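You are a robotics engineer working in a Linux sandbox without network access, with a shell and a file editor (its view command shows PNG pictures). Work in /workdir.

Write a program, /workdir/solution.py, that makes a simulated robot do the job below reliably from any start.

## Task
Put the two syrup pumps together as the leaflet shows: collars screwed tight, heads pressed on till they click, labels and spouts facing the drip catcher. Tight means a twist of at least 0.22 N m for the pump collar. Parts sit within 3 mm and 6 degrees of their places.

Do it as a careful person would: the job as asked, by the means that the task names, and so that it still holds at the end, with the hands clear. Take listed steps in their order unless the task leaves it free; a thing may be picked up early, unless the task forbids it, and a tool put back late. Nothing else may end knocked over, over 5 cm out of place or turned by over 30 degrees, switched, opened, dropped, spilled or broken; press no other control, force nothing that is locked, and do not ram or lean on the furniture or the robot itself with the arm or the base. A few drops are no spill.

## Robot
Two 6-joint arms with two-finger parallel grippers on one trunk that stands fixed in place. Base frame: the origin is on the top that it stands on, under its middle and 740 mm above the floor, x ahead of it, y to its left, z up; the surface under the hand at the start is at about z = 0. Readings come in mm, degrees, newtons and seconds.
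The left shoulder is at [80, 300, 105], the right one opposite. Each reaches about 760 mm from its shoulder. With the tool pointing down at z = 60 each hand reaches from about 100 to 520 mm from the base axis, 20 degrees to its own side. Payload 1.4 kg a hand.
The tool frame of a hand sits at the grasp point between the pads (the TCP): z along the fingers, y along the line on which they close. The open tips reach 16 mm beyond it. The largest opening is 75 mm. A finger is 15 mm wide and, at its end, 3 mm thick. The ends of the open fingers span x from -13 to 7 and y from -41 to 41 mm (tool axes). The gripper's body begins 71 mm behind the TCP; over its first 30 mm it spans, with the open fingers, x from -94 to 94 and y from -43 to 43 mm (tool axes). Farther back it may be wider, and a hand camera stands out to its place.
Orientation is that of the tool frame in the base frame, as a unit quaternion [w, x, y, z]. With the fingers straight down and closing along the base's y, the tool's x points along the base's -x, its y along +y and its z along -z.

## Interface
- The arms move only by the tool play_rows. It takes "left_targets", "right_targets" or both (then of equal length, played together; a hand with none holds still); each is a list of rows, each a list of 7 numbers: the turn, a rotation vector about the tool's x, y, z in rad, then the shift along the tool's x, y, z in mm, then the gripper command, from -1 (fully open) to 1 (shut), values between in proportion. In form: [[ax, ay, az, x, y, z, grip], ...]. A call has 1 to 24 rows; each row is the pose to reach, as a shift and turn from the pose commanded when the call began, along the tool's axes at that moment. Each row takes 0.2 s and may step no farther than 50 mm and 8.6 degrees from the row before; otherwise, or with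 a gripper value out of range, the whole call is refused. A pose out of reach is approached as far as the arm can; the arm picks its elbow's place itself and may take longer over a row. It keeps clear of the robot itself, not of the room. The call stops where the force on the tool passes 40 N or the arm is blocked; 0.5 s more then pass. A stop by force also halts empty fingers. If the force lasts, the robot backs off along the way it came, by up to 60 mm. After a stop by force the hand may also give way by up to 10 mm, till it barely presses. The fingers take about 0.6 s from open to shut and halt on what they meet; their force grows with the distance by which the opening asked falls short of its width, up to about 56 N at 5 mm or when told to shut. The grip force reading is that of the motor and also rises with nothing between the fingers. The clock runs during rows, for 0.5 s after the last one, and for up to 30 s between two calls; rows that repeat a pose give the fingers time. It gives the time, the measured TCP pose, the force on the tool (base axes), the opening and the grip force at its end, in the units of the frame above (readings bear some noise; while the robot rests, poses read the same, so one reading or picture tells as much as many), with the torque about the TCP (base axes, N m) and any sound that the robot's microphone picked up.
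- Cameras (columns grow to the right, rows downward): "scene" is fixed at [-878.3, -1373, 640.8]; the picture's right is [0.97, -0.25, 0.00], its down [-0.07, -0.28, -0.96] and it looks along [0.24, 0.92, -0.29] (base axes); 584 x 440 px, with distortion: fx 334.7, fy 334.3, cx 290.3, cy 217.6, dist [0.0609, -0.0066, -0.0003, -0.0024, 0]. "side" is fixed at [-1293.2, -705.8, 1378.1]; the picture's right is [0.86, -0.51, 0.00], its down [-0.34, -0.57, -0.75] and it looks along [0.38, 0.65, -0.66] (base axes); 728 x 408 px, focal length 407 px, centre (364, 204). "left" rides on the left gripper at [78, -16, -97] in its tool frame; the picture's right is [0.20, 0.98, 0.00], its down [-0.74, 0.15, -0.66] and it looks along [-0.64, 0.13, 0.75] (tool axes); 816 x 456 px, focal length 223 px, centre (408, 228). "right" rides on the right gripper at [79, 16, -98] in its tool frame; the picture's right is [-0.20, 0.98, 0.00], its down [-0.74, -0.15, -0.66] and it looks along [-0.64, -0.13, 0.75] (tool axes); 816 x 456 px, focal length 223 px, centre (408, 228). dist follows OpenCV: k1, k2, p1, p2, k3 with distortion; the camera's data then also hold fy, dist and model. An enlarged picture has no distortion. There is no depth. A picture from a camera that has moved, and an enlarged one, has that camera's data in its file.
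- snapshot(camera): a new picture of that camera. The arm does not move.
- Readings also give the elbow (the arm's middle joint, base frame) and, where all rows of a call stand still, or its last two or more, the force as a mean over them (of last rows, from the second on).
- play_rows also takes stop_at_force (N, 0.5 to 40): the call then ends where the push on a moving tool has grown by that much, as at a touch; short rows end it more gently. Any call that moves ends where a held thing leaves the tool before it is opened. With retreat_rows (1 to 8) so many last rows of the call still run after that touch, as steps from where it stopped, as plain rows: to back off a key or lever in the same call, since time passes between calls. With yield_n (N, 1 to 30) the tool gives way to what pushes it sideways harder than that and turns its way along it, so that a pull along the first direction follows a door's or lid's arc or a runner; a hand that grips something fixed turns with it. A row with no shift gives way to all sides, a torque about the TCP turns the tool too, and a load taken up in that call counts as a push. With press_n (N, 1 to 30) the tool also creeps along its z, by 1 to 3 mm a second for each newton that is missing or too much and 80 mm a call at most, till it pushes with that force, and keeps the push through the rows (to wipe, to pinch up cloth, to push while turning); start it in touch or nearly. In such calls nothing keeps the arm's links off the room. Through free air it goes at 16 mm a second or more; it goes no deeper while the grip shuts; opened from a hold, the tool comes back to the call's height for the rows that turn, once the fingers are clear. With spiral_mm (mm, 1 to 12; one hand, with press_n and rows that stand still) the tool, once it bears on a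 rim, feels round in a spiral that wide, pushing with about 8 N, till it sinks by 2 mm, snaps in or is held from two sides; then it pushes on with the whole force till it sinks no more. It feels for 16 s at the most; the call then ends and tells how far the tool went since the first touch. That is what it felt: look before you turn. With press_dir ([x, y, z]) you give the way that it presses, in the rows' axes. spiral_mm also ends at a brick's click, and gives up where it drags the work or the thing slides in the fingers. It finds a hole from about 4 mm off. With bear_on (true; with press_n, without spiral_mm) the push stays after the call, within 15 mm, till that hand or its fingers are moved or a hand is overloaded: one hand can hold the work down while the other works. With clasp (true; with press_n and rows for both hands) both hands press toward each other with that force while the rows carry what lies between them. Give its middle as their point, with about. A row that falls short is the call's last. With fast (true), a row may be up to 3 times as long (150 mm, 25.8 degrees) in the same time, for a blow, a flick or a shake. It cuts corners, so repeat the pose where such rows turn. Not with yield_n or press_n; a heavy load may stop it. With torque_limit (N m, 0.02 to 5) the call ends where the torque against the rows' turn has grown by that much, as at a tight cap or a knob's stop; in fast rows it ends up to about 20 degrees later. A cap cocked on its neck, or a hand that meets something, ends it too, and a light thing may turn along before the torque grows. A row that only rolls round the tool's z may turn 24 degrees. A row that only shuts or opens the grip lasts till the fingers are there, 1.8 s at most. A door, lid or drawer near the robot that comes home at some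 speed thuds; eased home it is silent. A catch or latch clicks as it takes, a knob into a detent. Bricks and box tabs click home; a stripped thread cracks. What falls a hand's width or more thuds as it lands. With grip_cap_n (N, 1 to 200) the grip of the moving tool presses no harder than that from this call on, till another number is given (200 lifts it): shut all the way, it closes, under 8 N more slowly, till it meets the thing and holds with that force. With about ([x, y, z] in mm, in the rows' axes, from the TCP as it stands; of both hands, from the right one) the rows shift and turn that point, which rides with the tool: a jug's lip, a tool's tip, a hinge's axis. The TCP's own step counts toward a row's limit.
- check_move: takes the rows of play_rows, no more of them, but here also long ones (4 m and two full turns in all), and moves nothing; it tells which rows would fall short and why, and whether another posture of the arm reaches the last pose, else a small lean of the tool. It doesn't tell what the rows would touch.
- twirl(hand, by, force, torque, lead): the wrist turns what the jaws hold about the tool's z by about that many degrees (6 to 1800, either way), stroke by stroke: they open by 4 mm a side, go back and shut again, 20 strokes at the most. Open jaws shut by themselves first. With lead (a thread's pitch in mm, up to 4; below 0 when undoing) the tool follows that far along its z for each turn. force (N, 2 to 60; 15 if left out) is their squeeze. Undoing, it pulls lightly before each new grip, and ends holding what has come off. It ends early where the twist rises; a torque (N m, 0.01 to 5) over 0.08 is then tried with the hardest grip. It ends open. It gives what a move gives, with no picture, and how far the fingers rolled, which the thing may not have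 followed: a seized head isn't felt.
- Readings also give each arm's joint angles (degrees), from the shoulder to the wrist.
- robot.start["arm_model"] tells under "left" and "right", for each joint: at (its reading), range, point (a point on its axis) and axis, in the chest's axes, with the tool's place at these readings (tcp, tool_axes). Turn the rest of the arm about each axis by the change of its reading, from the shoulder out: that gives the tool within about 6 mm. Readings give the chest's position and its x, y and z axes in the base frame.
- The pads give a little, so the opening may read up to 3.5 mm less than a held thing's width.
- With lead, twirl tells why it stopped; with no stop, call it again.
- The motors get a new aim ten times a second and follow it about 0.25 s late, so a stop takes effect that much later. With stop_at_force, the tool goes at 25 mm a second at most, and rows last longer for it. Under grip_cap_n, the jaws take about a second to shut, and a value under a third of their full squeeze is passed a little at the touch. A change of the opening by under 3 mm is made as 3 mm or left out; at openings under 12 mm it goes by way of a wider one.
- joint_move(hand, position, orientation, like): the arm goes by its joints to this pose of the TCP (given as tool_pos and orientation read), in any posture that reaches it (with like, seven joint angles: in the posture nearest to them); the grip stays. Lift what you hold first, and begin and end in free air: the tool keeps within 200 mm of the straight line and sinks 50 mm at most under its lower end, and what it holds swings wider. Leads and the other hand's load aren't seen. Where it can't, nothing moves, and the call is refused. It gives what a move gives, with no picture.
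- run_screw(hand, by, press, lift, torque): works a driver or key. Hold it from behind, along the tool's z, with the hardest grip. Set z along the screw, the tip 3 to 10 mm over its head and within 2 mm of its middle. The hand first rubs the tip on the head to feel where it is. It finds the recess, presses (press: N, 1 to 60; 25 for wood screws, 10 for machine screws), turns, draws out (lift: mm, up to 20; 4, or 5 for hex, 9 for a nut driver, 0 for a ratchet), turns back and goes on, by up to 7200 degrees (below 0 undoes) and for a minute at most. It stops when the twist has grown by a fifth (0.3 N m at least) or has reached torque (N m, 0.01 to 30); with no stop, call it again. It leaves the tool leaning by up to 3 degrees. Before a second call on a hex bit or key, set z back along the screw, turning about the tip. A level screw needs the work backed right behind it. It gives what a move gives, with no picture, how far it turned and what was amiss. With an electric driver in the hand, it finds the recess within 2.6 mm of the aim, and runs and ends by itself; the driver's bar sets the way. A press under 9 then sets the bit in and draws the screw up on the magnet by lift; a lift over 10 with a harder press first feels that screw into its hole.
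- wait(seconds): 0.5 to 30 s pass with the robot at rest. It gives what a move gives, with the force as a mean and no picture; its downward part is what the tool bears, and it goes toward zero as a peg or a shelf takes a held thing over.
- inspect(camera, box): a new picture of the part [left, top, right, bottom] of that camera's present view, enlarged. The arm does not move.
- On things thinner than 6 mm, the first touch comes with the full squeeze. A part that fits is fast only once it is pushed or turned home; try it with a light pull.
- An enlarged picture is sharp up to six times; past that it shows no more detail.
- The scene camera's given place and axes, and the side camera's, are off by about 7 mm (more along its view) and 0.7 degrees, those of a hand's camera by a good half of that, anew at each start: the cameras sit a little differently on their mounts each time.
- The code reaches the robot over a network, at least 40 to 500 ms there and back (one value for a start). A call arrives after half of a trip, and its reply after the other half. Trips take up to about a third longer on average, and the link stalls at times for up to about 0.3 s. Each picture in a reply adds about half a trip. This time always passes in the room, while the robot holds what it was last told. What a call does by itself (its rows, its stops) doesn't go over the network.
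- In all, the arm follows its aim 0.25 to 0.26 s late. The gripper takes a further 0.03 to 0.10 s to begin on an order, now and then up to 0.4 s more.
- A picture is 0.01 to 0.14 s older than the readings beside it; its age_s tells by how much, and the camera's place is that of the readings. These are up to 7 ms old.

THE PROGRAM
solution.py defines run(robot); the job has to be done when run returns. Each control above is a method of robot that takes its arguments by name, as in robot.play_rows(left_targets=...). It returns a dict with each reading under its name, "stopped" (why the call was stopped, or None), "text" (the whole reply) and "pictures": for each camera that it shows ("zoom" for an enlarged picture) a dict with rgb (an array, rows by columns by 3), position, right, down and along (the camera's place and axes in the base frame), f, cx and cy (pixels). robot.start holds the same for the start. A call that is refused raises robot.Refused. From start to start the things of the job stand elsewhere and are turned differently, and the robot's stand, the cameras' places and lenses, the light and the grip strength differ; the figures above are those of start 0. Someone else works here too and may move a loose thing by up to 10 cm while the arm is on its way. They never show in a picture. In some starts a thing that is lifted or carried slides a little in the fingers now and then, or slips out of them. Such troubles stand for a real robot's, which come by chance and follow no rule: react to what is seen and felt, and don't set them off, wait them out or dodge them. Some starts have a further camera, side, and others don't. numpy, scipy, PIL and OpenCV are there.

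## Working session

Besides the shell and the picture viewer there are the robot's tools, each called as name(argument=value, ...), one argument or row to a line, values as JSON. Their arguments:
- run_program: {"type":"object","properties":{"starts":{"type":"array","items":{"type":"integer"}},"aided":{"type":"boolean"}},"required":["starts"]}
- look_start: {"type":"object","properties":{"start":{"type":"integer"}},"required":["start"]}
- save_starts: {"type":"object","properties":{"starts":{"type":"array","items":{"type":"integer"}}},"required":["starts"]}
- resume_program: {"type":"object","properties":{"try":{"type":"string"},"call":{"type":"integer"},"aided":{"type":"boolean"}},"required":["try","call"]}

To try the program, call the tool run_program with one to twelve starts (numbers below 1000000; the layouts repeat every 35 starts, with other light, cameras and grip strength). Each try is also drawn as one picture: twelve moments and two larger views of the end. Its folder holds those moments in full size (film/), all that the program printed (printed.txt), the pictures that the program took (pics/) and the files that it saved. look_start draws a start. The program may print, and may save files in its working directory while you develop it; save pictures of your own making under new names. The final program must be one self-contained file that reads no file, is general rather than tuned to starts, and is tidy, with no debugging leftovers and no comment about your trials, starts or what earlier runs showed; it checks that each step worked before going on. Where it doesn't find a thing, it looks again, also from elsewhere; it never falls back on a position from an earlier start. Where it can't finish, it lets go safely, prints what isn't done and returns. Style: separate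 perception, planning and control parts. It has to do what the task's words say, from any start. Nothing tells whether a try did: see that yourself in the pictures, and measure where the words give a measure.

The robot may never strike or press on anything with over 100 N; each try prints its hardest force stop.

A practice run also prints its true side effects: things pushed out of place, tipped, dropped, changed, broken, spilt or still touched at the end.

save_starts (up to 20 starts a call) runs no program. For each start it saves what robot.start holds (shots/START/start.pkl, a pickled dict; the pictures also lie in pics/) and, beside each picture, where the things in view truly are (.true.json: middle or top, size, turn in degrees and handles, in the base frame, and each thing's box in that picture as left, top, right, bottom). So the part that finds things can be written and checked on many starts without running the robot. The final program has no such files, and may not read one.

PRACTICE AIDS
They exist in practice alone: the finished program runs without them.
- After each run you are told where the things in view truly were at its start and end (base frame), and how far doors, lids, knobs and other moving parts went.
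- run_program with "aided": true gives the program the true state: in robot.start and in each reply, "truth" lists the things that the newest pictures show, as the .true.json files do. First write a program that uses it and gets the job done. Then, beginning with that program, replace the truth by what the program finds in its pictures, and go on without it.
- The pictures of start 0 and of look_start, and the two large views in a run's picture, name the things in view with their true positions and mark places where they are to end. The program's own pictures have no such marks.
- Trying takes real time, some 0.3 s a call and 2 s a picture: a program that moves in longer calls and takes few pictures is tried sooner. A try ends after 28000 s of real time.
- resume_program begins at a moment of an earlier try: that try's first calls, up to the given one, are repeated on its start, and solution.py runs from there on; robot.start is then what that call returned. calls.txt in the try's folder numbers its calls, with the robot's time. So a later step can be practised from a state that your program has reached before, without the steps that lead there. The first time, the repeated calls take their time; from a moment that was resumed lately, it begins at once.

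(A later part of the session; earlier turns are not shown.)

```bash
cd /workdir && sed -n 150,246p src/h_grasps.py; sed -n 283,351p src/h_grasps.py; sed -n 263,272p src/f_scene.py; sed -n 108,130p src/f_scene.py
```

```text
def dislike(hand, grasps, shunned):
    """For grasp poses: an added cost for being like those of some moves that went wrong."""
    gaps = [norm(difference(grasps, move.grasp.pose)) for move in shunned if move.hand == hand]
    return sum(4 * np.exp(-(gap / 30) ** 2) for gap in gaps)


def hidden_from(eyes, point, occluders):
    """Which eyes can't see a point."""
    probes = point + (eyes[:, None] - point) * np.linspace(0.1, 1, 24)[:, None]
    near = [other for other in occluders if norm(other.middle - point) < other.shape.radius + 300]
    return np.any([np.zeros(len(eyes), bool)] + [other.distance(probes).min(1) < 1 for other in near], 0)


def can_share(shape, giving, taking):
    """Whether the hand of one move can see and grip a part while the hand of another holds it."""
    bodies = [Body(HAND_CAMERA, giving.grasp.pose)] + [
        body for spare in (0, SPARE_OPENING) for body in hand_bodies(giving.grasp.pose, giving.grasp.hold.width + spare)]
    points, room = hand_points(round(taking.grasp.hold.width + SPARE_OPENING))
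    stations = [taking.grasp.pose @ shift(z=-back) for back in (0, APPROACH / 2, APPROACH)]
    eyes = (np.array(stations) @ CAMERA_MOUNT[taking.hand])[:, :3, 3]
    return (all((body.distance(apply(station, points)) - 3 * room).min() > 6 for station in stations for body in bodies)
            and not hidden_from(eyes, shape.middle, bodies).any())


class Planner:
    """Chooses how to bring one thing to its place, by way of free spots on the table or the other hand if need be."""

    def __init__(self, scene, models, thing, grasps=None):
        self.scene, self.models, self.thing = scene, models, thing
        self.grasps, self.obstacles = grasps or grasps_of(thing.kind), scene.obstacles(thing)
        self.frames = np.array([grasp.pose for grasp in self.grasps])
        self.families = np.array([grasp.family for grasp in self.grasps])
        self.widths = np.array([grasp.hold.width for grasp in self.grasps])

    def costs(self, place, hand, slant=0.27):
        """For each grasp: the cost of gripping, or letting go of, the thing at a place.

        The line on which the jaws close may be off the level by an angle whose sine is slant.
        """
        tools = moved(place.pose @ self.frames, (0, 0, place.drop))
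        stations = np.stack([tools, tools @ shift(z=-APPROACH / 2), tools @ shift(z=-APPROACH),
                             moved(tools, (0, 0, place.rise - place.drop))], 1)
        usable = (np.abs(tools[:, 2, 1]) < slant) & (tools[:, 2, 2] < 0.3) & (joint_margin(joint_angles(hand, tools)) > -3)
        usable &= [grasp.hold.for_fitting or not place.final for grasp in self.grasps]
        costs = np.full(len(tools), np.inf)
        for width in np.unique(self.widths[usable]):
            space = Space(self.models[hand], self.obstacles, width + place.spare, floor=-99.0)
            index = np.flatnonzero(usable & (self.widths == width))
            costs[index] = station_costs(space, stations[index])
        index = np.flatnonzero(np.isfinite(costs))
        if not place.final:
            eyes = (stations[index, 2] @ CAMERA_MOUNT[hand])[:, :3, 3]
            occluders = [other for other in self.scene.others(self.thing) if other.kind != "drainer"]
            costs[index] += 2.0 * hidden_from(eyes, apply(place.pose, self.thing.shape.middle), occluders)
        return costs + 3 * np.abs(tools[:, 2, 1]) + 0.4 * (1 + tools[:, 2, 2])

    def _options(self, place, shunned=()):
        """For each hand and family: the least cost at a place, and the grasp that has it."""
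        least = np.full((2, self.families.max() + 1), np.inf)
        which = np.zeros(least.shape, int)
        for row, hand in enumerate(HANDS):
            costs = self.costs(place, hand) + [grasp.cost / 2 for grasp in self.grasps] + dislike(hand, self.frames, shunned)
            for index in np.argsort(-costs):
                least[row, self.families[index]], which[row, self.families[index]] = costs[index], index
        return least, which

    def free_spots(self, any_way_up=False):
        """Resting places for the thing with room around them, in no order."""
        kind, (low, high) = self.thing.kind, self.scene.extent
        for _ in range(3000):
            tilt = RANDOM.choice(LOOKS[kind].tilts) if any_way_up else LOOKS[kind].tilts[0]
            body = Body(self.thing.shape, resting(kind, tilt, *RANDOM.uniform(low, high), RANDOM.uniform(0, 360)))
            if all(other.distance(body.points[::4]).min() > 24 for other in self.obstacles
                   if norm(other.middle - body.middle) < other.shape.radius + body.shape.radius + 24):
                yield Place(body.pose)

    def best_tool(self, place, hand):
        """Of the planner's grasps, the tool pose that suits a place best, or None."""
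        costs = np.minimum(self.costs(place, hand), 5 + self.costs(replace(place, drop=place.drop + 4), hand, 0.42))
        return place.pose @ self.frames[np.argmin(costs)] if np.isfinite(costs).any() else None

    def _move(self, start, end, place):
        total = start[0] + end[0]
        row, family = np.unravel_index(np.argmin(total), total.shape)
        taken, left = self.grasps[start[1][row, family]], self.grasps[end[1][row, family]]
        return total.min(), Move(HANDS[row], taken, replace(place, pose=place.pose @ left.pose @ inverse(taken.pose)))

    def _start(self, lift):
        sunk = min(self.thing.points[:, 2].min(), 0.0)
        return Place(moved(self.thing.pose, UP * -sunk), rise=lift)

    def _meeting(self, giving, taking):
        """The cost and the pose of the best place in mid-air for the hands of two moves to meet."""
        frames = pose(Rotation.random(3000, RANDOM).as_matrix(), RANDOM.uniform((150, -160, 150), (460, 160, 400), (3000, 3)))
        for move in (giving, taking):
            frames = frames[joint_margin(joint_angles(move.hand, frames @ move.grasp.pose)) > 10]
    def nudge(self, goal, shunned):
        """The best move that shifts the thing to a nearby pose without lifting it, or None."""
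        end = Place(goal, rise=0.0, final=True)
        cost, move = self._move(self._options(self._start(0.0), shunned), self._options(end), end)
        return move if np.isfinite(cost) else None

    def can_reach(self, place):
        return np.isfinite(self._options(place)[0]).any()

    def next_move(self, goal, shunned):
        """The first move of the cheapest way to the goal, or None. The like of shunned moves is avoided.

        A jar whose label hasn't been seen is first put on a free spot, and so is a thing that no way leads on from.
        """
        start, end = self._options(self._start(lift_to_free(self.scene, self.thing)), shunned), self._options(goal)
        if np.isinf(start[0]).all():
            return None
        is_jar, stops = self.thing.kind in JARS, []
        best = (np.inf, None) if is_jar and not self.thing.label_known else self._move(start, end, goal)
        for count, spot in enumerate(self.free_spots()):
            if count == 25 and np.isinf(best[0]) and not is_jar:
                best = self._passing(shunned, [goal] + [stop[1].place for stop in stops if np.isfinite(stop[3])][:4])
                if best[1]:
                    break
            if best[0] < start[0].min() + end[0].min() + REGRASP_COST + count / 12 or count > 120:
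                break
            options = self._options(spot)
            (before, move), after = self._move(start, options, spot), (options[0] + end[0]).min()
            before += norm((spot.pose - self.thing.pose)[:2, 3]) / 500
            ways = [(before + after + REGRASP_COST, move)]
            for other_before, other_move, other_options, other_after in stops:
                between = (options[0] + other_options[0]).min() + 2 * REGRASP_COST
                ways += [(before + between + other_after, move), (other_before + between + after, other_move)]
            best = min([best] + ways, key=lambda way: way[0])
            stops.append((before, move, options, after))
        if np.isinf(best[0]):
            spots = itertools.islice(self.free_spots(self.thing.is_tumbled), 60)
            best = min([best] + [self._move(start, self._options(spot), spot) for spot in spots], key=lambda way: way[0])
        return best[1] if np.isfinite(best[0]) else None

    def freeing_push(self):
        """For a thing that can't be gripped where it is: the frame along whose y to push it, and how far; or None."""
        thing, options = self.thing, []
        points, frame = thing.points[::3], self._start(LIFT).pose
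        centre = np.append(points[:, :2].mean(0), max(points[:, 2].min(), 0) + 3.5)
        for heading, length in itertools.product(range(0, 360, 20), (30, 70)):
            ahead = turn(2, heading)[:, 1]
            swept = points + np.linspace(0, length, 8)[:, None, None] * ahead
            room = np.min([other.distance(swept).min(1) for other in self.obstacles], 0)
            if room.min() > min(room[0] - 1, 8):
                behind = centre - np.arange(150)[:, None] * ahead
                near = np.min([thing.distance(behind + UP * rise) for rise in (0, 8, 16)], 0) < SHOVE_GAP
                way = upright(*behind[np.flatnonzero(near).max(initial=0)], heading)
                cost = min(self._options(Place(moved(frame, ahead * length)))[0].min(), 20)
                options.append((cost + norm(centre + ahead * length - EASY_SPOT) / 200, way, length))
        for _, way, length in sorted(options, key=lambda option: option[0]):
            if best_shove(self.scene, self.models, thing, way, length + SHOVE_GAP):
                return way, length
        return None

    def can_carry(self, move):
        """Whether there is a way from where the thing rests to the place of a move."""
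        space = Space(self.models[move.hand], self.obstacles, move.grasp.hold.width,
                      Body(self.thing.shape, inverse(move.grasp.pose)), keep_level=self.thing.is_standing_jar)
        ends = np.array([moved(self.thing.pose, UP * lift_to_free(self.scene, self.thing)),
                         moved(move.place.pose, UP * move.place.rise)])
        joints = space.model.motor_angles(ends @ move.grasp.pose)
        return np.isfinite(joints).all() and space.route(*joints) is not None

                for thing in self.of(*JARS, "drainer", "stand", "catcher")]
        return np.median([0.0] + [fit.pose[2, 3] for fit in fits if fit.support > 0.35 and fit.seen > 100])

    def map_the_rest(self, views):
        """Notes what else lies about, and how far the parts are spread over the table."""
        self.clutter = self.evidence(views).clutter()
        places = np.array([thing.middle[:2] for thing in self.things if thing.kind in HOLDS] + [[150, 0], [400, 0]])
        self.extent = np.array([[120, places[:, 1].min()], [min(places[:, 0].max(), 520), places[:, 1].max()]])
class Scene:
    """All that is known to be on the table.

    lost: things whose places aren't known any more. unsure: regions to keep out of till they are found.
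    phantoms: things that wide views seemed to show, but close-ups didn't.
    """

    def __init__(self):
        self.things, self.lost, self.unsure, self.phantoms = [], [], [], []
        self.clutter, self.extent = None, None

    def of(self, *kinds):
        return [thing for thing in self.things if thing.kind in kinds]

    def others(self, *things):
        return [other for other in self.things if other not in things]

    def obstacles(self, *without):
        return self.others(*without) + ROBOT_BASE + self.unsure + ([self.clutter] if self.clutter else [])

    def missing(self):
        return [kind for kind in ("stand", *HOLDS) if len(self.of(kind)) < LOOKS[kind].count]
```

```bash
cd /workdir && ls && wc -l src/*.py && cat build.sh && cat src/m_skills.py
```

```text
arm1.py
ba0.py
ba1.py
bias.py
body1.py
body2.py
body3.py
body4.py
body5.py
build.sh
calls.py
coil0.py
coil1.py
contacts.py
dbg1.py
dbg2.py
dbg3.py
design.py
dev.py
devlog.py
dims.py
edge.py
edit.py
ev.sh
exp1.py
exp10.py
exp11.py
exp12.py
exp13.py
exp14.py
exp15.py
exp16.py
exp17.py
exp18.py
exp2.py
exp3.py
exp4.py
exp5.py
exp6.py
exp7.py
exp8.py
exp9.py
fit1.py
ho.py
ho2.py
kin0.py
lab.py
mkreplay.py
mock.py
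mont.py
nt.sh
old
pics
pl.py
refit.py
res.sh
runs
sb.sh
shapefit.py
shots
show.py
solution.py
src
stale.py
start0
stats.py
summ.py
t.py
t1.py
t2.py
tfind.py
tplan.py
tr.py
tw.py
unused.py
   203 src/a_geometry.py
   294 src/b_shapes.py
   236 src/c_calibration.py
   160 src/d_fitting.py
   199 src/e_finding.py
   270 src/f_scene.py
   175 src/g_paths.py
   403 src/h_grasps.py
   207 src/k_arm.py
   214 src/l_rig.py
   190 src/m_skills.py
   139 src/n_fitting.py
   280 src/o_job.py
  2970 total
#!/bin/bash
# usage: build.sh [extra dev files]; without any, the note(...) lines are stripped
cd /workdir; python3 - "$@" <<'P'
import glob,sys,re
s='\n\n'.join(open(f).read() for f in sorted(glob.glob('src/[a-z]_*.py')))
if not sys.argv[1:]: s=re.sub(r'^ *note\(.*\n','',s,flags=re.M)
for f in sys.argv[1:]: s+='\n'+open(f).read()
open('solution.py','w').write(s);compile(s,'solution.py','exec')
P
# ======================================================================================
# Control: picking, placing and pushing
# ======================================================================================

SQUEEZE = {"catcher": 25, "brown jar": 40, "honey jar": 40, "barrel": 25, "spring": 12, "plunger": 25, "collar": 45, "head": 35}


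def grip(arm, thing, tool, hold):
    """Goes straight to a tool pose and shuts the fingers on a thing."""
    arm.line(tool, 8.0)
    arm.settle(tool)
    arm.shut(SQUEEZE[thing.kind])
    note('gripped %.1f of %.1f miss %.1f' % (arm.opening, hold.width, arm.miss(tool)))
    if not -4.5 < arm.opening - hold.width < 2.5:
        raise Mislaid(thing, f"the fingers missed the {thing.kind}")


def release(arm, spare=SPARE_OPENING):
    arm.relax()
    arm.open(arm.opening + 2 + spare)


def require_at(thing, planned, seen):
    """Gives up a grasp unless the thing was seen, and about as it lay when the grasp was planned."""
    if not seen:
        raise Mislaid(thing, f"the {thing.kind} isn't where it was")
    if norm(thing.middle - planned.middle) > 14 or thing.pose[:3, 2] @ planned.pose[:3, 2] < 0:
        raise Setback(f"the {thing.kind} lies otherwise than planned for")


def approach(rig, thing, move):
    """Brings the open hand of a move near a thing, and measures the thing on the way; returns the arm."""
    arm, planned = rig.free_arm(move.hand), replace(thing)
    arm.open(move.grasp.hold.width + SPARE_OPENING)
    rig.travel_to(arm, thing.pose @ move.grasp.pose @ shift(z=-APPROACH))
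    require_at(thing, planned, rig.measure(arm, thing).shown)
    arm.settle(thing.pose @ move.grasp.pose @ shift(z=-APPROACH / 2), 1.5)
    require_at(thing, planned, not rig.measure(arm, thing, 1.0, 1.0).refuted)
    return arm


def take(rig, thing, move):
    """Takes hold of a thing with the grasp of a move, which centres it between the pads; returns the arm."""
    arm = approach(rig, thing, move)
    grip(arm, thing, thing.pose @ move.grasp.pose, move.grasp.hold)
    load = inverse(arm.tool) @ thing.pose
    arm.held, arm.hold, arm.load = thing, move.grasp.hold, shift(y=-apply(load @ move.grasp.pose, PAD)[1]) @ load
    return arm


def lift(rig, arm):
    """Lifts the held thing free, and further by as much as it slides down in the fingers."""
    start, rise = arm.held.middle[2], lift_to_free(rig.scene, arm.held)
    arm.line(moved(arm.tool, UP * rise), 8.0)
    rig.measure_held(arm)
    lacking = start + rise - arm.held.middle[2]
    if lacking > 10:
        with suppress(Unreachable):
            arm.line(moved(arm.tool, UP * lacking), 8.0)
        rig.measure_held(arm)


def hand_over(rig, giver, move):
    """Holds the held thing out to the other hand, which takes it; returns that hand's arm."""
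    rig.travel_to(giver, move.place.pose @ move.grasp.pose)
    rig.measure_held(giver)
    taker = take(rig, giver.held, move.onward)
    giver.held = None
    giver.open(giver.opening + SPARE_OPENING)
    giver.line(giver.tool @ shift(z=-APPROACH))
    rig.measure_held(taker)
    rig.park(giver)
    return taker


def carry(rig, arm, place):
    """Brings the held thing over a place; returns the pose that the thing is to have there."""
    thing = arm.held
    grasps = alike_grasps(thing.kind, Grasp(inverse(arm.load), arm.hold))
    tool = Planner(rig.scene, rig.models, thing, grasps).best_tool(place, arm.hand)
    if tool is None:
        raise Unreachable(f"the {thing.kind} can't be put down as it is held")
    rig.travel_to(arm, moved(tool, UP * place.rise))
    return tool @ arm.load


def set_down(rig, arm, place):
    """Puts the held thing on the table."""
    thing, goal = arm.held, carry(rig, arm, place)
    rig.measure_held(arm)
    arm.settle(moved(goal, UP * 10) @ inverse(arm.load), 1.5)
    arm.lower(moved(goal, UP * -8) @ inverse(arm.load), 1.5, steered=12)
    release(arm)
    thing.pose = goal
    rig.withdraw(arm)
    if not rig.confirm(thing).shown:
        raise Mislaid(thing, f"the {thing.kind} didn't stay where it was put")


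def put_aside(rig, arm):
    """Puts the held thing on the nearest free spot that suits the way it is held, else down where it is."""
    thing = arm.held
    arm.relax()
    with suppress(Unreachable):
        lift(rig, arm)
    for any_way_up in (False, True):
        spots = itertools.islice(Planner(rig.scene, rig.models, thing).free_spots(any_way_up), 120)
        for spot in sorted(spots, key=lambda spot: norm((spot.pose - thing.pose)[:2, 3])):
            with suppress(Unreachable):
                return set_down(rig, arm, spot)
    with suppress(Unreachable):
        arm.lower(moved(arm.tool, UP * -thing.points[:, 2].min()), 1.5, step=6.0)
    release(arm)
    raise Mislaid(thing, f"there was no good place to put the {thing.kind} down")


def shove(rig, thing, landmark, way, length):
    """Pushes a thing with the shut fingertips; way is the frame, on a landmark thing, along whose y they go."""
    plan = best_shove(rig.scene, rig.models, thing, landmark.pose @ way, length)
    if plan is None:
        raise Setback(f"there is no room to push the {thing.kind}")
    arm, local_tool = rig.free_arm(plan[0]), inverse(landmark.pose) @ plan[1]
    arm.open(FULL_OPENING)
    rig.travel_to(arm, plan[1] @ shift(z=-APPROACH))
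    if rig.measure(arm, landmark).refuted:
        raise Mislaid(landmark, f"the {landmark.kind} isn't where it was")
    arm.shut(10)
    tool, ahead = landmark.pose @ local_tool, unit((landmark.pose @ way)[:3, 1] * (1, 1, 0))
    arm.line(moved(tool, UP * LIFT))
    if arm.lower(tool, steered=0, step=5.0) > 3:
        raise Setback(f"the fingers don't get down beside the {thing.kind}")
    for gone in np.arange(3, length + 9, 3):
        arm.through(moved(tool, ahead * gone)[None])
        note('  shove %.0f at %s strain %s' % (gone, apply(inverse(landmark.pose), apply(arm.tool, PAD)), arm.force()))
        if (arm.tool - tool)[:3, 3] @ ahead > length or arm.force() @ ahead > 4:
            break
    arm.relax()
    arm.line(moved(arm.tool, -8 * ahead) @ shift(z=-APPROACH))
    arm.open(FULL_OPENING)


def push_free(rig, thing):
    """Pushes a thing that is too far off or hemmed in toward where it can be gripped."""
    if not rig.confirm(thing).shown:
        raise Mislaid(thing, f"the {thing.kind} isn't where it was")
    push = Planner(rig.scene, rig.models, thing).freeing_push()
    if push is None:
        raise Setback(f"there is no way to bring the {thing.kind} to its place")
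    way, length = push
    note('push %s along %s by %.0f' % (thing.kind, way[:3, 1], length))
    shove(rig, thing, thing, inverse(thing.pose) @ way, length + SHOVE_GAP / 2)
    thing.pose = moved(thing.pose, way[:3, 1] * length)
    if not rig.confirm(thing, 5.0).shown:
        raise Mislaid(thing, f"the {thing.kind} didn't go where it was pushed")


def choose_move(rig, thing, goal, shunned):
    """The next move toward a goal, or None. It is added to the shunned ones, in case it goes wrong."""
    planner = Planner(rig.scene, rig.models, thing)
    if not planner.can_reach(goal):
        raise Setback(f"no hand can get the {thing.kind} into its place")
    for _ in range(8):
        move = planner.next_move(goal, shunned)
        if move is None:
            break
        shunned.append(move)
        if planner.can_carry(move):
            return move
    return None


def bring(rig, thing, goal, shunned):
    """Brings a thing over its place in the assembly; returns the arm and the pose that the thing is to have."""
    for _ in range(6):
        if thing.is_standing_jar and not thing.label_known:
            rig.read_label(thing)
        move = choose_move(rig, thing, goal, shunned)
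        if move is None:
            push_free(rig, thing)
            continue
        note('move %s %s tilt %.0f final %s' % (thing.kind, move.hand, lean_of(move.grasp.pose @ pose(TOOL_DOWN)), move.place.final))
        arm = take(rig, thing, move)
        lift(rig, arm)
        if move.onward:
            arm, move = hand_over(rig, arm, move), move.onward
        if move.place.final:
            return arm, carry(rig, arm, goal)
        set_down(rig, arm, move.place)
        shunned.pop()
    raise Setback(f"there is no good grasp to fit the {thing.kind} with")
```

```bash
cd /workdir && cat src/o_job.py
```

```text
# ======================================================================================
# The job
# ======================================================================================

ATTEMPTS = 9
FITTINGS = {
    "jar": Fitting(entry=40, release=0, rest=0, slack=5),
    "barrel": Fitting(entry=134, release=35, rest=16.3, slack=12, over=("jar",), guide=60),
    "spring": Fitting(entry=149, release=137, rest=81.3, slack=5, over=("jar", "barrel"), spare=10),
    "plunger": Fitting(entry=149, release=114.2, rest=114.2, slack=12, over=("jar", "barrel")),
    "collar": Fitting(entry=189, release=129, rest=129, slack=5, over=("jar", "barrel", "plunger"), guide=27),
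    "head": Fitting(entry=189, release=185, rest=185, slack=3, over=("jar", "collar", "plunger"), clicks=True),
}
CATCHER_OFFSET = 19.0


@dataclass
class Pump:
    """One pump: its jar's kind, that jar's socket on the stand, and the parts fitted so far with their heights."""
    jar: str
    socket: np.ndarray
    parts: dict = field(default_factory=dict)
    heights: dict = field(default_factory=dict)
    clicked: bool = False

    def kind(self, role):
        return self.jar if role == "jar" else role

    def add(self, role, thing, seat, height):
        thing.pose, thing.fitted = seat @ shift(z=height), True
        self.parts[role], self.heights[role] = thing, height

    def remove(self, role):
        self.parts.pop(role).fitted = False


class Job:
    """The steps of the leaflet. Each one can be taken up again after a setback, and ends with a check."""

    def __init__(self, robot):
        self.rig = Rig(robot)
        self.scene, self.shunned, self.attempt = self.rig.scene, [], 0
        self.pumps = [Pump(jar, shift(x, SOCKET_Y, STAND_FLOOR)) for jar, x in zip(JARS, (-SOCKET_X, SOCKET_X))]

    def steps(self):
        steps = [("look over the table", self.rig.survey), ("put the drip catcher in its tray", self.fit_catcher)]
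        for role, pump in itertools.product(FITTINGS, self.pumps):
            steps.append((f"fit the {pump.kind(role)}" + f" of the {pump.jar}" * (role != "jar"), partial(self.fit, pump, role)))
            if role == "collar":
                steps.append((f"tighten the collar of the {pump.jar}", partial(self.tighten, pump)))
        steps += [(f"set the head of the {pump.jar} right", partial(self.set_head, pump)) for pump in self.pumps]
        return steps + [("take the hands clear", self.park)]

    def run(self):
        steps = self.steps()
        while steps and self.persist(steps[0][1]):
            steps.pop(0)
        if steps:
            self.persist(self.park)
            print("Not done: " + "; ".join(name for name, _ in steps) + ".")
        else:
            print("Both pumps are assembled.")

    def persist(self, step):
        """Tries a step till it works, and sets things in order after each setback; tells whether it worked."""
        self.shunned, mislaid = [], []
        for attempt in range(ATTEMPTS):
            self.attempt = attempt
            try:
                if attempt:
                    self.free_hands()
                while mislaid:
                    self.rig.search_around(mislaid.pop())
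                step()
                return True
            except Setback as setback:
                print(f"Setback: {setback}.")
                note('SETBACK %s' % setback + _tb.format_exc()[-700:])
                if isinstance(setback, Mislaid) and not setback.thing.fitted:
                    mislaid.append(setback.thing)
        return False

    def free_hands(self):
        for arm in sorted(self.rig.arms.values(), key=lambda arm: arm.held is not None):
            if arm.held and not arm.held.fitted:
                put_aside(self.rig, self.rig.free_arm(arm.hand))
            elif arm.grip > 0:
                release(arm)
            self.rig.withdraw(arm)

    def park(self):
        self.free_hands()
        for arm in self.rig.arms.values():
            self.rig.park(arm)

    def loose(self, kind):
        """The things of a kind that aren't fitted yet; the table is searched again if none is known."""
        for searched in range(2):
            things = [thing for thing in self.scene.of(kind) if not thing.fitted]
            if things:
                return things
            if not searched:
                self.rig.search_everywhere(4)
        raise Setback(f"no {kind} can be found")

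    @property
    def stand(self):
        return self.loose("stand")[0]

    def fit_catcher(self):
        """Lays the catcher on the tray's rim, where the fingers have room, and pushes it till it drops in."""
        stand, catcher = self.stand, (self.scene.of("catcher") or self.loose("catcher"))[0]
        for _ in range(4):
            local = Body(catcher.shape, inverse(stand.pose) @ catcher.pose)
            x, y = local.middle[:2] - (0, TRAY_Y)
            note('catcher at %.1f %.1f top %.1f yaw %.1f' % (x, y, local.bounds[1][2], yaw_of(local.pose)))
            if abs(x) < 4 and abs(y) < 4 and local.bounds[1][2] < STAND_FLOOR + CATCHER_TOP + 3.2:
                catcher.fitted = True
                return
            if abs(x) > 12 or not -30 < y < 4 or abs(wrap(yaw_of(local.pose), 180)) > 12 or catcher.is_tumbled:
                self.lay_catcher(stand, catcher)
                continue
            heading, (half, gap) = ((90 * np.sign(x), (80, abs(x))) if abs(x) > 2.5 and y > -5 else (0, (27, abs(y))))
            way = shift(0, TRAY_Y, TRAY_RIM + 3) @ pose(turn(2, heading)) @ shift(y=-half - gap - SHOVE_GAP)
            shove(self.rig, catcher, stand, way, gap + SHOVE_GAP - 5)
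            self.rig.confirm(stand, 1.0, 1.0)
            for guess in (shift(0, TRAY_Y, STAND_FLOOR), local.pose):
                catcher.pose = stand.pose @ guess
                if self.rig.confirm(catcher, 3.0, 2.0, 2.5).shown:
                    break
            else:
                raise Mislaid(catcher, "the catcher isn't in its tray")
        raise Setback("the catcher doesn't drop into its tray")

    def lay_catcher(self, stand, catcher):
        on_rim = shift(0, TRAY_Y - CATCHER_OFFSET, TRAY_RIM)
        arm, goal = bring(self.rig, catcher, Place(plumb(stand.pose @ on_rim), final=True, spare=9), self.shunned)
        on_rim = inverse(plumb(stand.pose)) @ goal
        for gap in (20, 10):
            self.rig.measure_held(arm)
            find_stand(self.rig, arm, stand)
            goal = plumb(stand.pose) @ on_rim
            arm.settle(moved(goal, UP * gap) @ inverse(arm.load))
        arm.lower(moved(goal, UP * -3) @ inverse(arm.load), 1.5, steered=5)
        release(arm, 9)
        catcher.pose = goal
        self.rig.withdraw(arm)

    def seat(self, pump):
        """The frame at the foot of a pump, as far as it is known."""
        socket = self.stand.pose @ pump.socket
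        return upright(*(pump.parts["jar"].pose if pump.parts else socket)[:3, 3], yaw_of(socket))

    def locate(self, pump, roles, arm):
        """The frame at the foot of a pump, with its axis through the top of the last of some parts as an arm sees it."""
        if not roles:
            find_stand(self.rig, arm, self.stand)
        seat, spread, fits = self.seat(pump), 2.0, []
        for role in roles:
            part, height = pump.parts[role], pump.heights[role]
            part.pose = upright(*seat[:2, 3], seat[2, 3] + height, yaw_of(part.pose))
            fits.append(self.rig.measure(arm, part, spread, 2.0, 0.7))
            if fits[-1].shown:
                top = apply(part.pose, UP * part.shape.high[2])
                seat, spread = upright(*top - UP * (part.shape.high[2] + height), yaw_of(seat)), 0.7
        if fits and all(fit.refuted for fit in fits):
            raise Mislaid(self.stand, f"the {pump.jar} isn't where it was")
        return seat

    def fit(self, pump, role):
        in_doubt = role in pump.parts
        if not in_doubt:
            self.place(pump, role)
        self.check(pump, role, in_doubt)

    def place(self, pump, role):
        """Fetches a part and puts it onto its seat. One that slips right over its seat may have fallen into it."""
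        fitting, seat = FITTINGS[role], self.seat(pump)
        things = sorted(self.loose(pump.kind(role)), key=lambda thing: norm(thing.middle - seat[:3, 3]))
        thing = things[self.attempt // 3 % len(things)]
        arm, goal = bring(self.rig, thing, fitting.place(seat), self.shunned)
        try:
            seat = insert(self.rig, arm, goal, partial(self.locate, pump, fitting.over), fitting)
        except Mislaid as setback:
            if setback.thing is thing:
                pump.add(role, thing, seat, fitting.rest)
            raise
        pump.clicked = fitting.clicks
        release(arm, fitting.spare)
        pump.add(role, thing, seat, HEAD_HOME if pump.clicked else fitting.rest)
        self.rig.withdraw(arm)

    def check(self, pump, role, in_doubt):
        """Makes sure that a part rests on its seat; one that doesn't counts as loose again."""
        thing, fitting, seat = pump.parts[role], FITTINGS[role], self.seat(pump)
        if role == "spring":
            return self.check_spring(pump, in_doubt)
        fit = self.rig.confirm(thing, 1.5, 3.0, 1.5)
        error = difference(thing.pose, seat @ shift(z=pump.heights[role]))
        note('rests %s %s' % (thing.kind, error))
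        if not fit.shown and (in_doubt or fit.refuted):
            pump.remove(role)
            raise Mislaid(thing, f"the {thing.kind} isn't on its seat")
        if norm(error[3:5]) > 6 or error[5] > max(fitting.slack, 5) and role != "head":
            pump.remove(role)
            raise Setback(f"the {thing.kind} hasn't gone all the way in")
        if role == "jar":
            self.check_label(pump)

    def check_spring(self, pump, in_doubt):
        """Looks down the barrel's bore for the spring."""
        barrel, spring = pump.parts["barrel"], pump.parts["spring"]
        for _ in range(3):
            arm = self.rig.look_at(apply(self.seat(pump), UP * 152), [], distance=130.0, elevations=(84, 90))
            if arm:
                self.locate(pump, ("barrel",), arm)
                in_doubt = bore_is_empty(barrel, self.rig.close_up(arm, barrel.points, 10.0))
            if not in_doubt:
                return
        pump.remove("spring")
        raise Mislaid(spring, "the spring isn't in its barrel")

    def check_label(self, pump):
        jar = pump.parts["jar"]
        jar.label_known = False
        self.rig.read_label(jar)
        if abs(wrap(yaw_of(jar.pose) - yaw_of(self.stand.pose))) > 45:
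            pump.remove("jar")
            raise Setback(f"the label of the {jar.kind} doesn't face the catcher")

    def tighten(self, pump):
        collar, jar = pump.parts["collar"], pump.parts["jar"]
        screw(self.rig, collar, jar, self.shunned)
        self.rig.confirm(collar, 1.0, 3.0, 1.0)
        self.rig.confirm(jar, 1.5)
        pump.heights["collar"] = collar.pose[2, 3] - jar.pose[2, 3]
        note('tight at %.1f jar %.1f' % (pump.heights["collar"], wrap(yaw_of(jar.pose) - yaw_of(self.stand.pose))))
        if abs(wrap(yaw_of(jar.pose) - yaw_of(self.stand.pose))) > 3.5:
            self.follow_stand(pump)
        if pump.heights["collar"] > COLLAR_TIGHT + 2:
            raise Setback("the collar binds before the end of its thread")

    def follow_stand(self, pump):
        """Measures the stand anew from the front, after it has turned along with a pump's jar."""
        stand, measured = self.stand, [(part, part.pose) for part in pump.parts.values()]
        self.scene.move(stand, plumb(pump.parts["jar"].pose) @ inverse(pump.socket))
        arm = self.rig.look_at(apply(stand.pose, (0, TRAY_Y, 40)), self.scene.of("leaflet"),
                               facing=-stand.pose[:3, 1], distance=200.0)
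        if arm:
            self.rig.measure(arm, stand)
        for part, frame in measured:
            part.pose = frame

    def set_head(self, pump):
        """Sees to it that a head has clicked and that its spout points at the catcher."""
        head = pump.parts["head"]
        for _ in range(3):
            if not self.rig.confirm(head, 1.5, 3.0, 1.0).shown:
                raise Setback("the head can't be seen")
            seat = upright(*head.pose[:2, 3], self.seat(pump)[2, 3], yaw_of(self.stand.pose))
            note('head %s' % difference(head.pose, seat))
            if pump.clicked and abs(wrap(yaw_of(head.pose) - yaw_of(seat))) < 3:
                return
            move = Planner(self.scene, self.rig.models, head).nudge(upright(*head.pose[:3, 3], yaw_of(seat)), self.shunned)
            if move is None:
                raise Setback("there is no room to take hold of the head")
            self.shunned.append(move)
            arm = take(self.rig, head, move)
            self.rig.measure_held(arm)
            arm.settle(upright(*head.pose[:3, 3], yaw_of(seat)) @ inverse(arm.load), 0.6)
            if not pump.clicked:
                arm.clicked = False
                pump.clicked = press_home(arm, seat)
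            release(arm)
            self.rig.withdraw(arm)
        raise Setback("the head doesn't click and face the catcher")


def run(robot):
    Job(robot).run()
```

```bash
cd /workdir && cat src/l_rig.py
```

```text
# ======================================================================================
# Control: both arms among the things
# ======================================================================================

SURVEY_POSTURES = np.array([[20, -25, 127, 35, 37, 86], [16, -9, 110, 59, 50, 110], [-6, 23, 29, 79, 112, 111],
                            [-81, 3, 98, 76, 48, 109], [-54, -20, 87, 77, 101, -101], [3, -11, 109, 79, 133, -101],
                            [53, -2, 94, 75, 134, -96], [19, -11, 112, 73, 135, -102]], float)
UNSEEN = Body(Shape([box((420, 900), span(900), (0, 285))]), shift())
UNSURE = Shape([lathe((0, 130), (JAR_TOP, 130))])


class Rig:
    """The two arms and the scene: travelling clear of things, and measuring where things are."""

    def __init__(self, robot):
        self.calibration, self.scene = Calibration(), Scene()
        self.models = self.calibration.models
        self.arms = {hand: Arm(robot, self.models[hand]) for hand in HANDS}

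    def space(self, arm):
        other = self.arms[OTHER[arm.hand]]
        obstacles = self.scene.obstacles(arm.held) + ([] if other.is_at(PARKED) else other.bodies())
        if not self.scene.things:
            return Space(arm.model, obstacles + [UNSEEN], arm.opening, floor=CRUISE_HEIGHT)
        if arm.held is None:
            return Space(arm.model, obstacles, arm.opening)
        return Space(arm.model, obstacles, arm.opening, Body(arm.held.shape, arm.load), keep_level=arm.held.is_standing_jar)

    def travel(self, arm, joints):
        path = self.space(arm).route(arm.joints, joints) if np.isfinite(joints).all() else None
        if path is None:
            raise Unreachable(f"there is no clear way for the {arm.hand} arm")
        arm.follow(path)

    def travel_to(self, arm, tool):
        self.travel(arm, arm.model.motor_angles(tool))

    def withdraw(self, arm):
        """Takes an empty hand straight back, or up where that leads clearer of things."""
        space, start = self.space(arm), arm.tool
        ways = np.array([blend(start, moved(start @ shift(z=-back * APPROACH), UP * up * APPROACH), np.linspace(0.1, 1, 8))
                         for back, up in ((1, 0), (0.7, 0.7), (0, 1), (0.5, 0), (0, 0.5))])
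        room = space.clearance(space.postures(ways))
        if space.clearance(arm.joints[None])[0] < PATH_MARGIN and room.min(1).max() > -20:
            arm.line(ways[np.argmax(room.min(1) + 0.1 * room.mean(1) + (3, 0, 0, 0, 0)), -1])

    def park(self, arm):
        if not arm.is_at(PARKED):
            self.travel(arm, PARKED)

    def free_arm(self, hand):
        """The arm of a hand, once the other one is out of its way, unless that is holding something out to it."""
        if not self.arms[OTHER[hand]].held:
            self.park(self.arms[OTHER[hand]])
        return self.arms[hand]

    def view(self, arm, box=None):
        view = arm.view(box)
        view.robot = ROBOT_BASE + link_bodies(arm.hand, arm.joints) + self.arms[OTHER[arm.hand]].bodies()
        return view

    def close_up(self, arm, points, pad):
        """An enlarged picture of some points with room around them, as far as the camera has them in view."""
        local = apply(inverse(arm.tool @ arm.model.mount()), points)
        depth = np.maximum(local[:, 2:], 20.0)
        pixels, room = local[:, :2] / depth * WIDE_FOCAL + WIDE_SIZE / 2, pad / depth * WIDE_FOCAL
        low, high = (np.clip(side, 0, WIDE_SIZE) for side in ((pixels - room).min(0), (pixels + room).max(0)))
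        size = WIDE_SIZE * max(((high - low) / WIDE_SIZE).max(), 1 / 6)
        corner = np.clip((low + high - size) / 2, 0, WIDE_SIZE - size)
        return self.view(arm, np.round([*corner, *corner + size]).astype(int))

    def look_at(self, point, occluders, **wishes):
        """Brings a hand's camera to where it shows a point; returns that arm, or None."""
        options = [(cost + arm.is_at(PARKED) / 2, arm.hand, joints) for arm in self.arms.values()
                   for cost, joints in viewpoints(self.space(arm), arm.joints, point, occluders, **wishes)]
        for _, hand, joints in sorted(options, key=lambda option: option[0])[:4]:
            with suppress(Setback):
                self.travel(self.free_arm(hand), joints)
                return self.arms[hand]
        return None

    def look_around(self, spot, count):
        """Wide views of a spot on the table, from some sides."""
        views = []
        for azimuth in RANDOM.uniform(0, 360) + np.linspace(0, 360, count, endpoint=False):
            arm = self.look_at(np.append(spot, 10.0), self.scene.of("leaflet"), facing=turn(2, azimuth)[:, 0],
                               distance=290.0, elevations=(50, 80))
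            views += [self.view(arm)] if arm else []
        return views

    def sweep(self):
        """Wide views of the whole table, from both hands."""
        views = []
        for hand in HANDS:
            arm = self.free_arm(hand) if self.scene.things else self.arms[hand]
            for posture in SURVEY_POSTURES:
                if not self.scene.things or self.space(arm).clearance(posture[None])[0] > PATH_MARGIN:
                    with suppress(Setback):
                        self.travel(arm, posture)
                        views.append(self.view(arm))
            self.park(arm)
        return views

    def survey(self):
        """Looks over the table with both hands, calibrates the arms by it and finds the things."""
        for hand, arm in self.arms.items():
            arm.line(pose(turn(1, -25) @ TOOL_DOWN, (340, 300 * SIDE[hand], 235)), 30.0)
        views, kinds = self.sweep(), list(LOOKS)
        for view in views:
            self.calibration.add(view)
        self.calibration.solve()
        self.scene.take_stock(kinds[:3], views)
        self.scene.take_stock(kinds[3:6], views)
        for hand in HANDS:
            self.calibration.lower(hand, self.scene.table_level([view for view in views if view.hand == hand]))
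        for thing in self.scene.things:
            thing.pose = moved(thing.pose, (0, 0, -thing.pose[2, 3]))
        self.scene.take_stock(kinds[1:], views)
        self.scene.map_the_rest(views)
        for jar in self.scene.of(*JARS):
            self.scene.face_label(jar, views)
        note('survey missing %s' % self.scene.missing())

    def _find_anew(self, views, area):
        """Brings an area up to date by wide views; a part that they seem to show has to bear a closer look."""
        self.scene.update(views, area)
        for rounds_left in reversed(range(4)):
            phantoms = [thing for thing in self.scene.things if thing.unproven and not self.confirm(thing, 4.0).shown]
            for thing in phantoms:
                note('phantom %s at %s' % (thing.kind, thing.middle))
                self.scene.disbelieve(thing)
            if phantoms and rounds_left:
                self.scene.take_stock(HOLDS, views, area, any_way_up=True)

    def search_around(self, lost):
        """Looks for a thing around its last place, and for whatever else has moved there."""
        spot = lost.middle[:2]
        self.scene.forget(lost)
        self.scene.unsure = [Body(UNSURE, shift(*spot))]
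        views = self.look_around(spot, 4)
        self._find_anew(views, np.clip(spot + [[-200], [200]], *WORK_AREA))
        note('searched around %s: missing %s' % (spot, self.scene.missing()))

    def search_everywhere(self, count):
        """Looks over the whole table again, and from near by at some spots of it."""
        views = self.sweep()
        for y in np.linspace(*self.scene.extent[:, 1], count):
            views += self.look_around(RANDOM.uniform((150, y - 80), (500, y + 80)), 2)
        self._find_anew(views, WORK_AREA)
        self.scene.map_the_rest(views)
        note('searched everywhere: missing %s' % self.scene.missing())

    def read_label(self, jar):
        """Looks at the sides of a standing jar till it is clear which one has the label."""
        views = []
        for _ in range(6):
            votes = label_votes(jar, views, self.scene.others(jar))
            for side in np.argsort(np.minimum(votes[:, 0], 1.5) - 2 * np.minimum(votes[:, 1], 1)):
                frame = jar.pose @ pose(turn(2, 90 * side))
                arm = self.look_at(apply(frame, LABEL[:4].mean(0)), self.scene.things, facing=-frame[:3, 1],
                                   elevations=(10, 55))
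                if arm:
                    views.append(self.view(arm))
                    break
            if self.scene.face_label(jar, views):
                break

    def measure(self, arm, thing, spread=3.0, height=2.0, lean=None):
        """Measures a resting thing anew, near where it is taken to be; returns the fit that a close-up gives."""
        views, fits = [self.close_up(arm, thing.points, 6 + 2 * spread)], []
        lean = lean or (2.0 if thing.kind in ("barrel", "plunger") or thing.is_tumbled else 0.4)
        other, occluders = self.arms[OTHER[arm.hand]], self.scene.others(thing)
        if other.held is thing:
            height, lean, occluders = spread, spread, occluders + other.bodies()
        for looseness in (1, 2.5):
            motions = loose_freedom(thing, spread * looseness, height * looseness ** 0.5, lean * looseness)
            fits.append(fit_pose(thing, motions, views, occluders))
            note('measure', thing, fits[-1], views, self.scene.others(thing))
            if fits[0].support > GOOD_SUPPORT:
                break
        if thing.kind == "collar" and not thing.fitted:
            rival = fit_pose(overturned(thing), motions, views, occluders)
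            fits += [rival] * all(rival.support > fit.support + 0.06 for fit in fits)
            note('overturned', thing, rival, views, self.scene.others(thing))
        fit = likeliest(thing, fits, views[0], 1 + lean)
        if fit.shown:
            self.scene.move(thing, fit.pose)
            thing.unproven = False
        return fit

    def confirm(self, thing, *wishes):
        """Measures a resting thing with a camera that is near it, else from elsewhere; returns the best fit."""
        top = np.append(thing.middle[:2], thing.bounds[1][2] + 2)
        fits = [self.measure(arm, thing, *wishes) for arm in self.arms.values() if norm(arm.eye - top) < 220]
        for azimuth in RANDOM.uniform(0, 360) + np.array([0, 180]):
            if not any(fit.shown for fit in fits):
                arm = self.look_at(top, self.scene.others(thing), facing=turn(2, azimuth)[:, 0], distance=170.0)
                fits += [self.measure(arm, thing, *wishes)] if arm else []
        return max(fits, key=lambda fit: (fit.shown, fit.seen > 60, fit.support), default=Fit(thing.pose, 0.0, 0))

    def measure_held(self, arm):
        """Measures how the held thing sits between the fingers; it may have turned or slid down in them."""
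        thing, fits = arm.held, []
        views = [self.close_up(arm, thing.points, 12.0)]
        for looseness, slid in ((1.0, 0), (3.0, 0), (2.5, 8), (2.5, 16), (2.5, 24), (2.5, 32), (7.0, 0)):
            motions = held_freedom(arm.tool, looseness)
            guess = Body(thing.shape, moved(thing.pose, UP * -slid))
            fits.append(fit_pose(guess, motions, views, self.scene.others(thing), apply(arm.tool, PAD)))
            note('held', thing, fits[-1], views, self.scene.others(thing), arm.tool)
            if fits[-1].shown and fits[-1].support > HELD_SUPPORT:
                break
        fit = likeliest(thing, fits, views[0], 5.0)
        if fit.shown:
            thing.pose, arm.load = fit.pose, inverse(arm.tool) @ fit.pose
```

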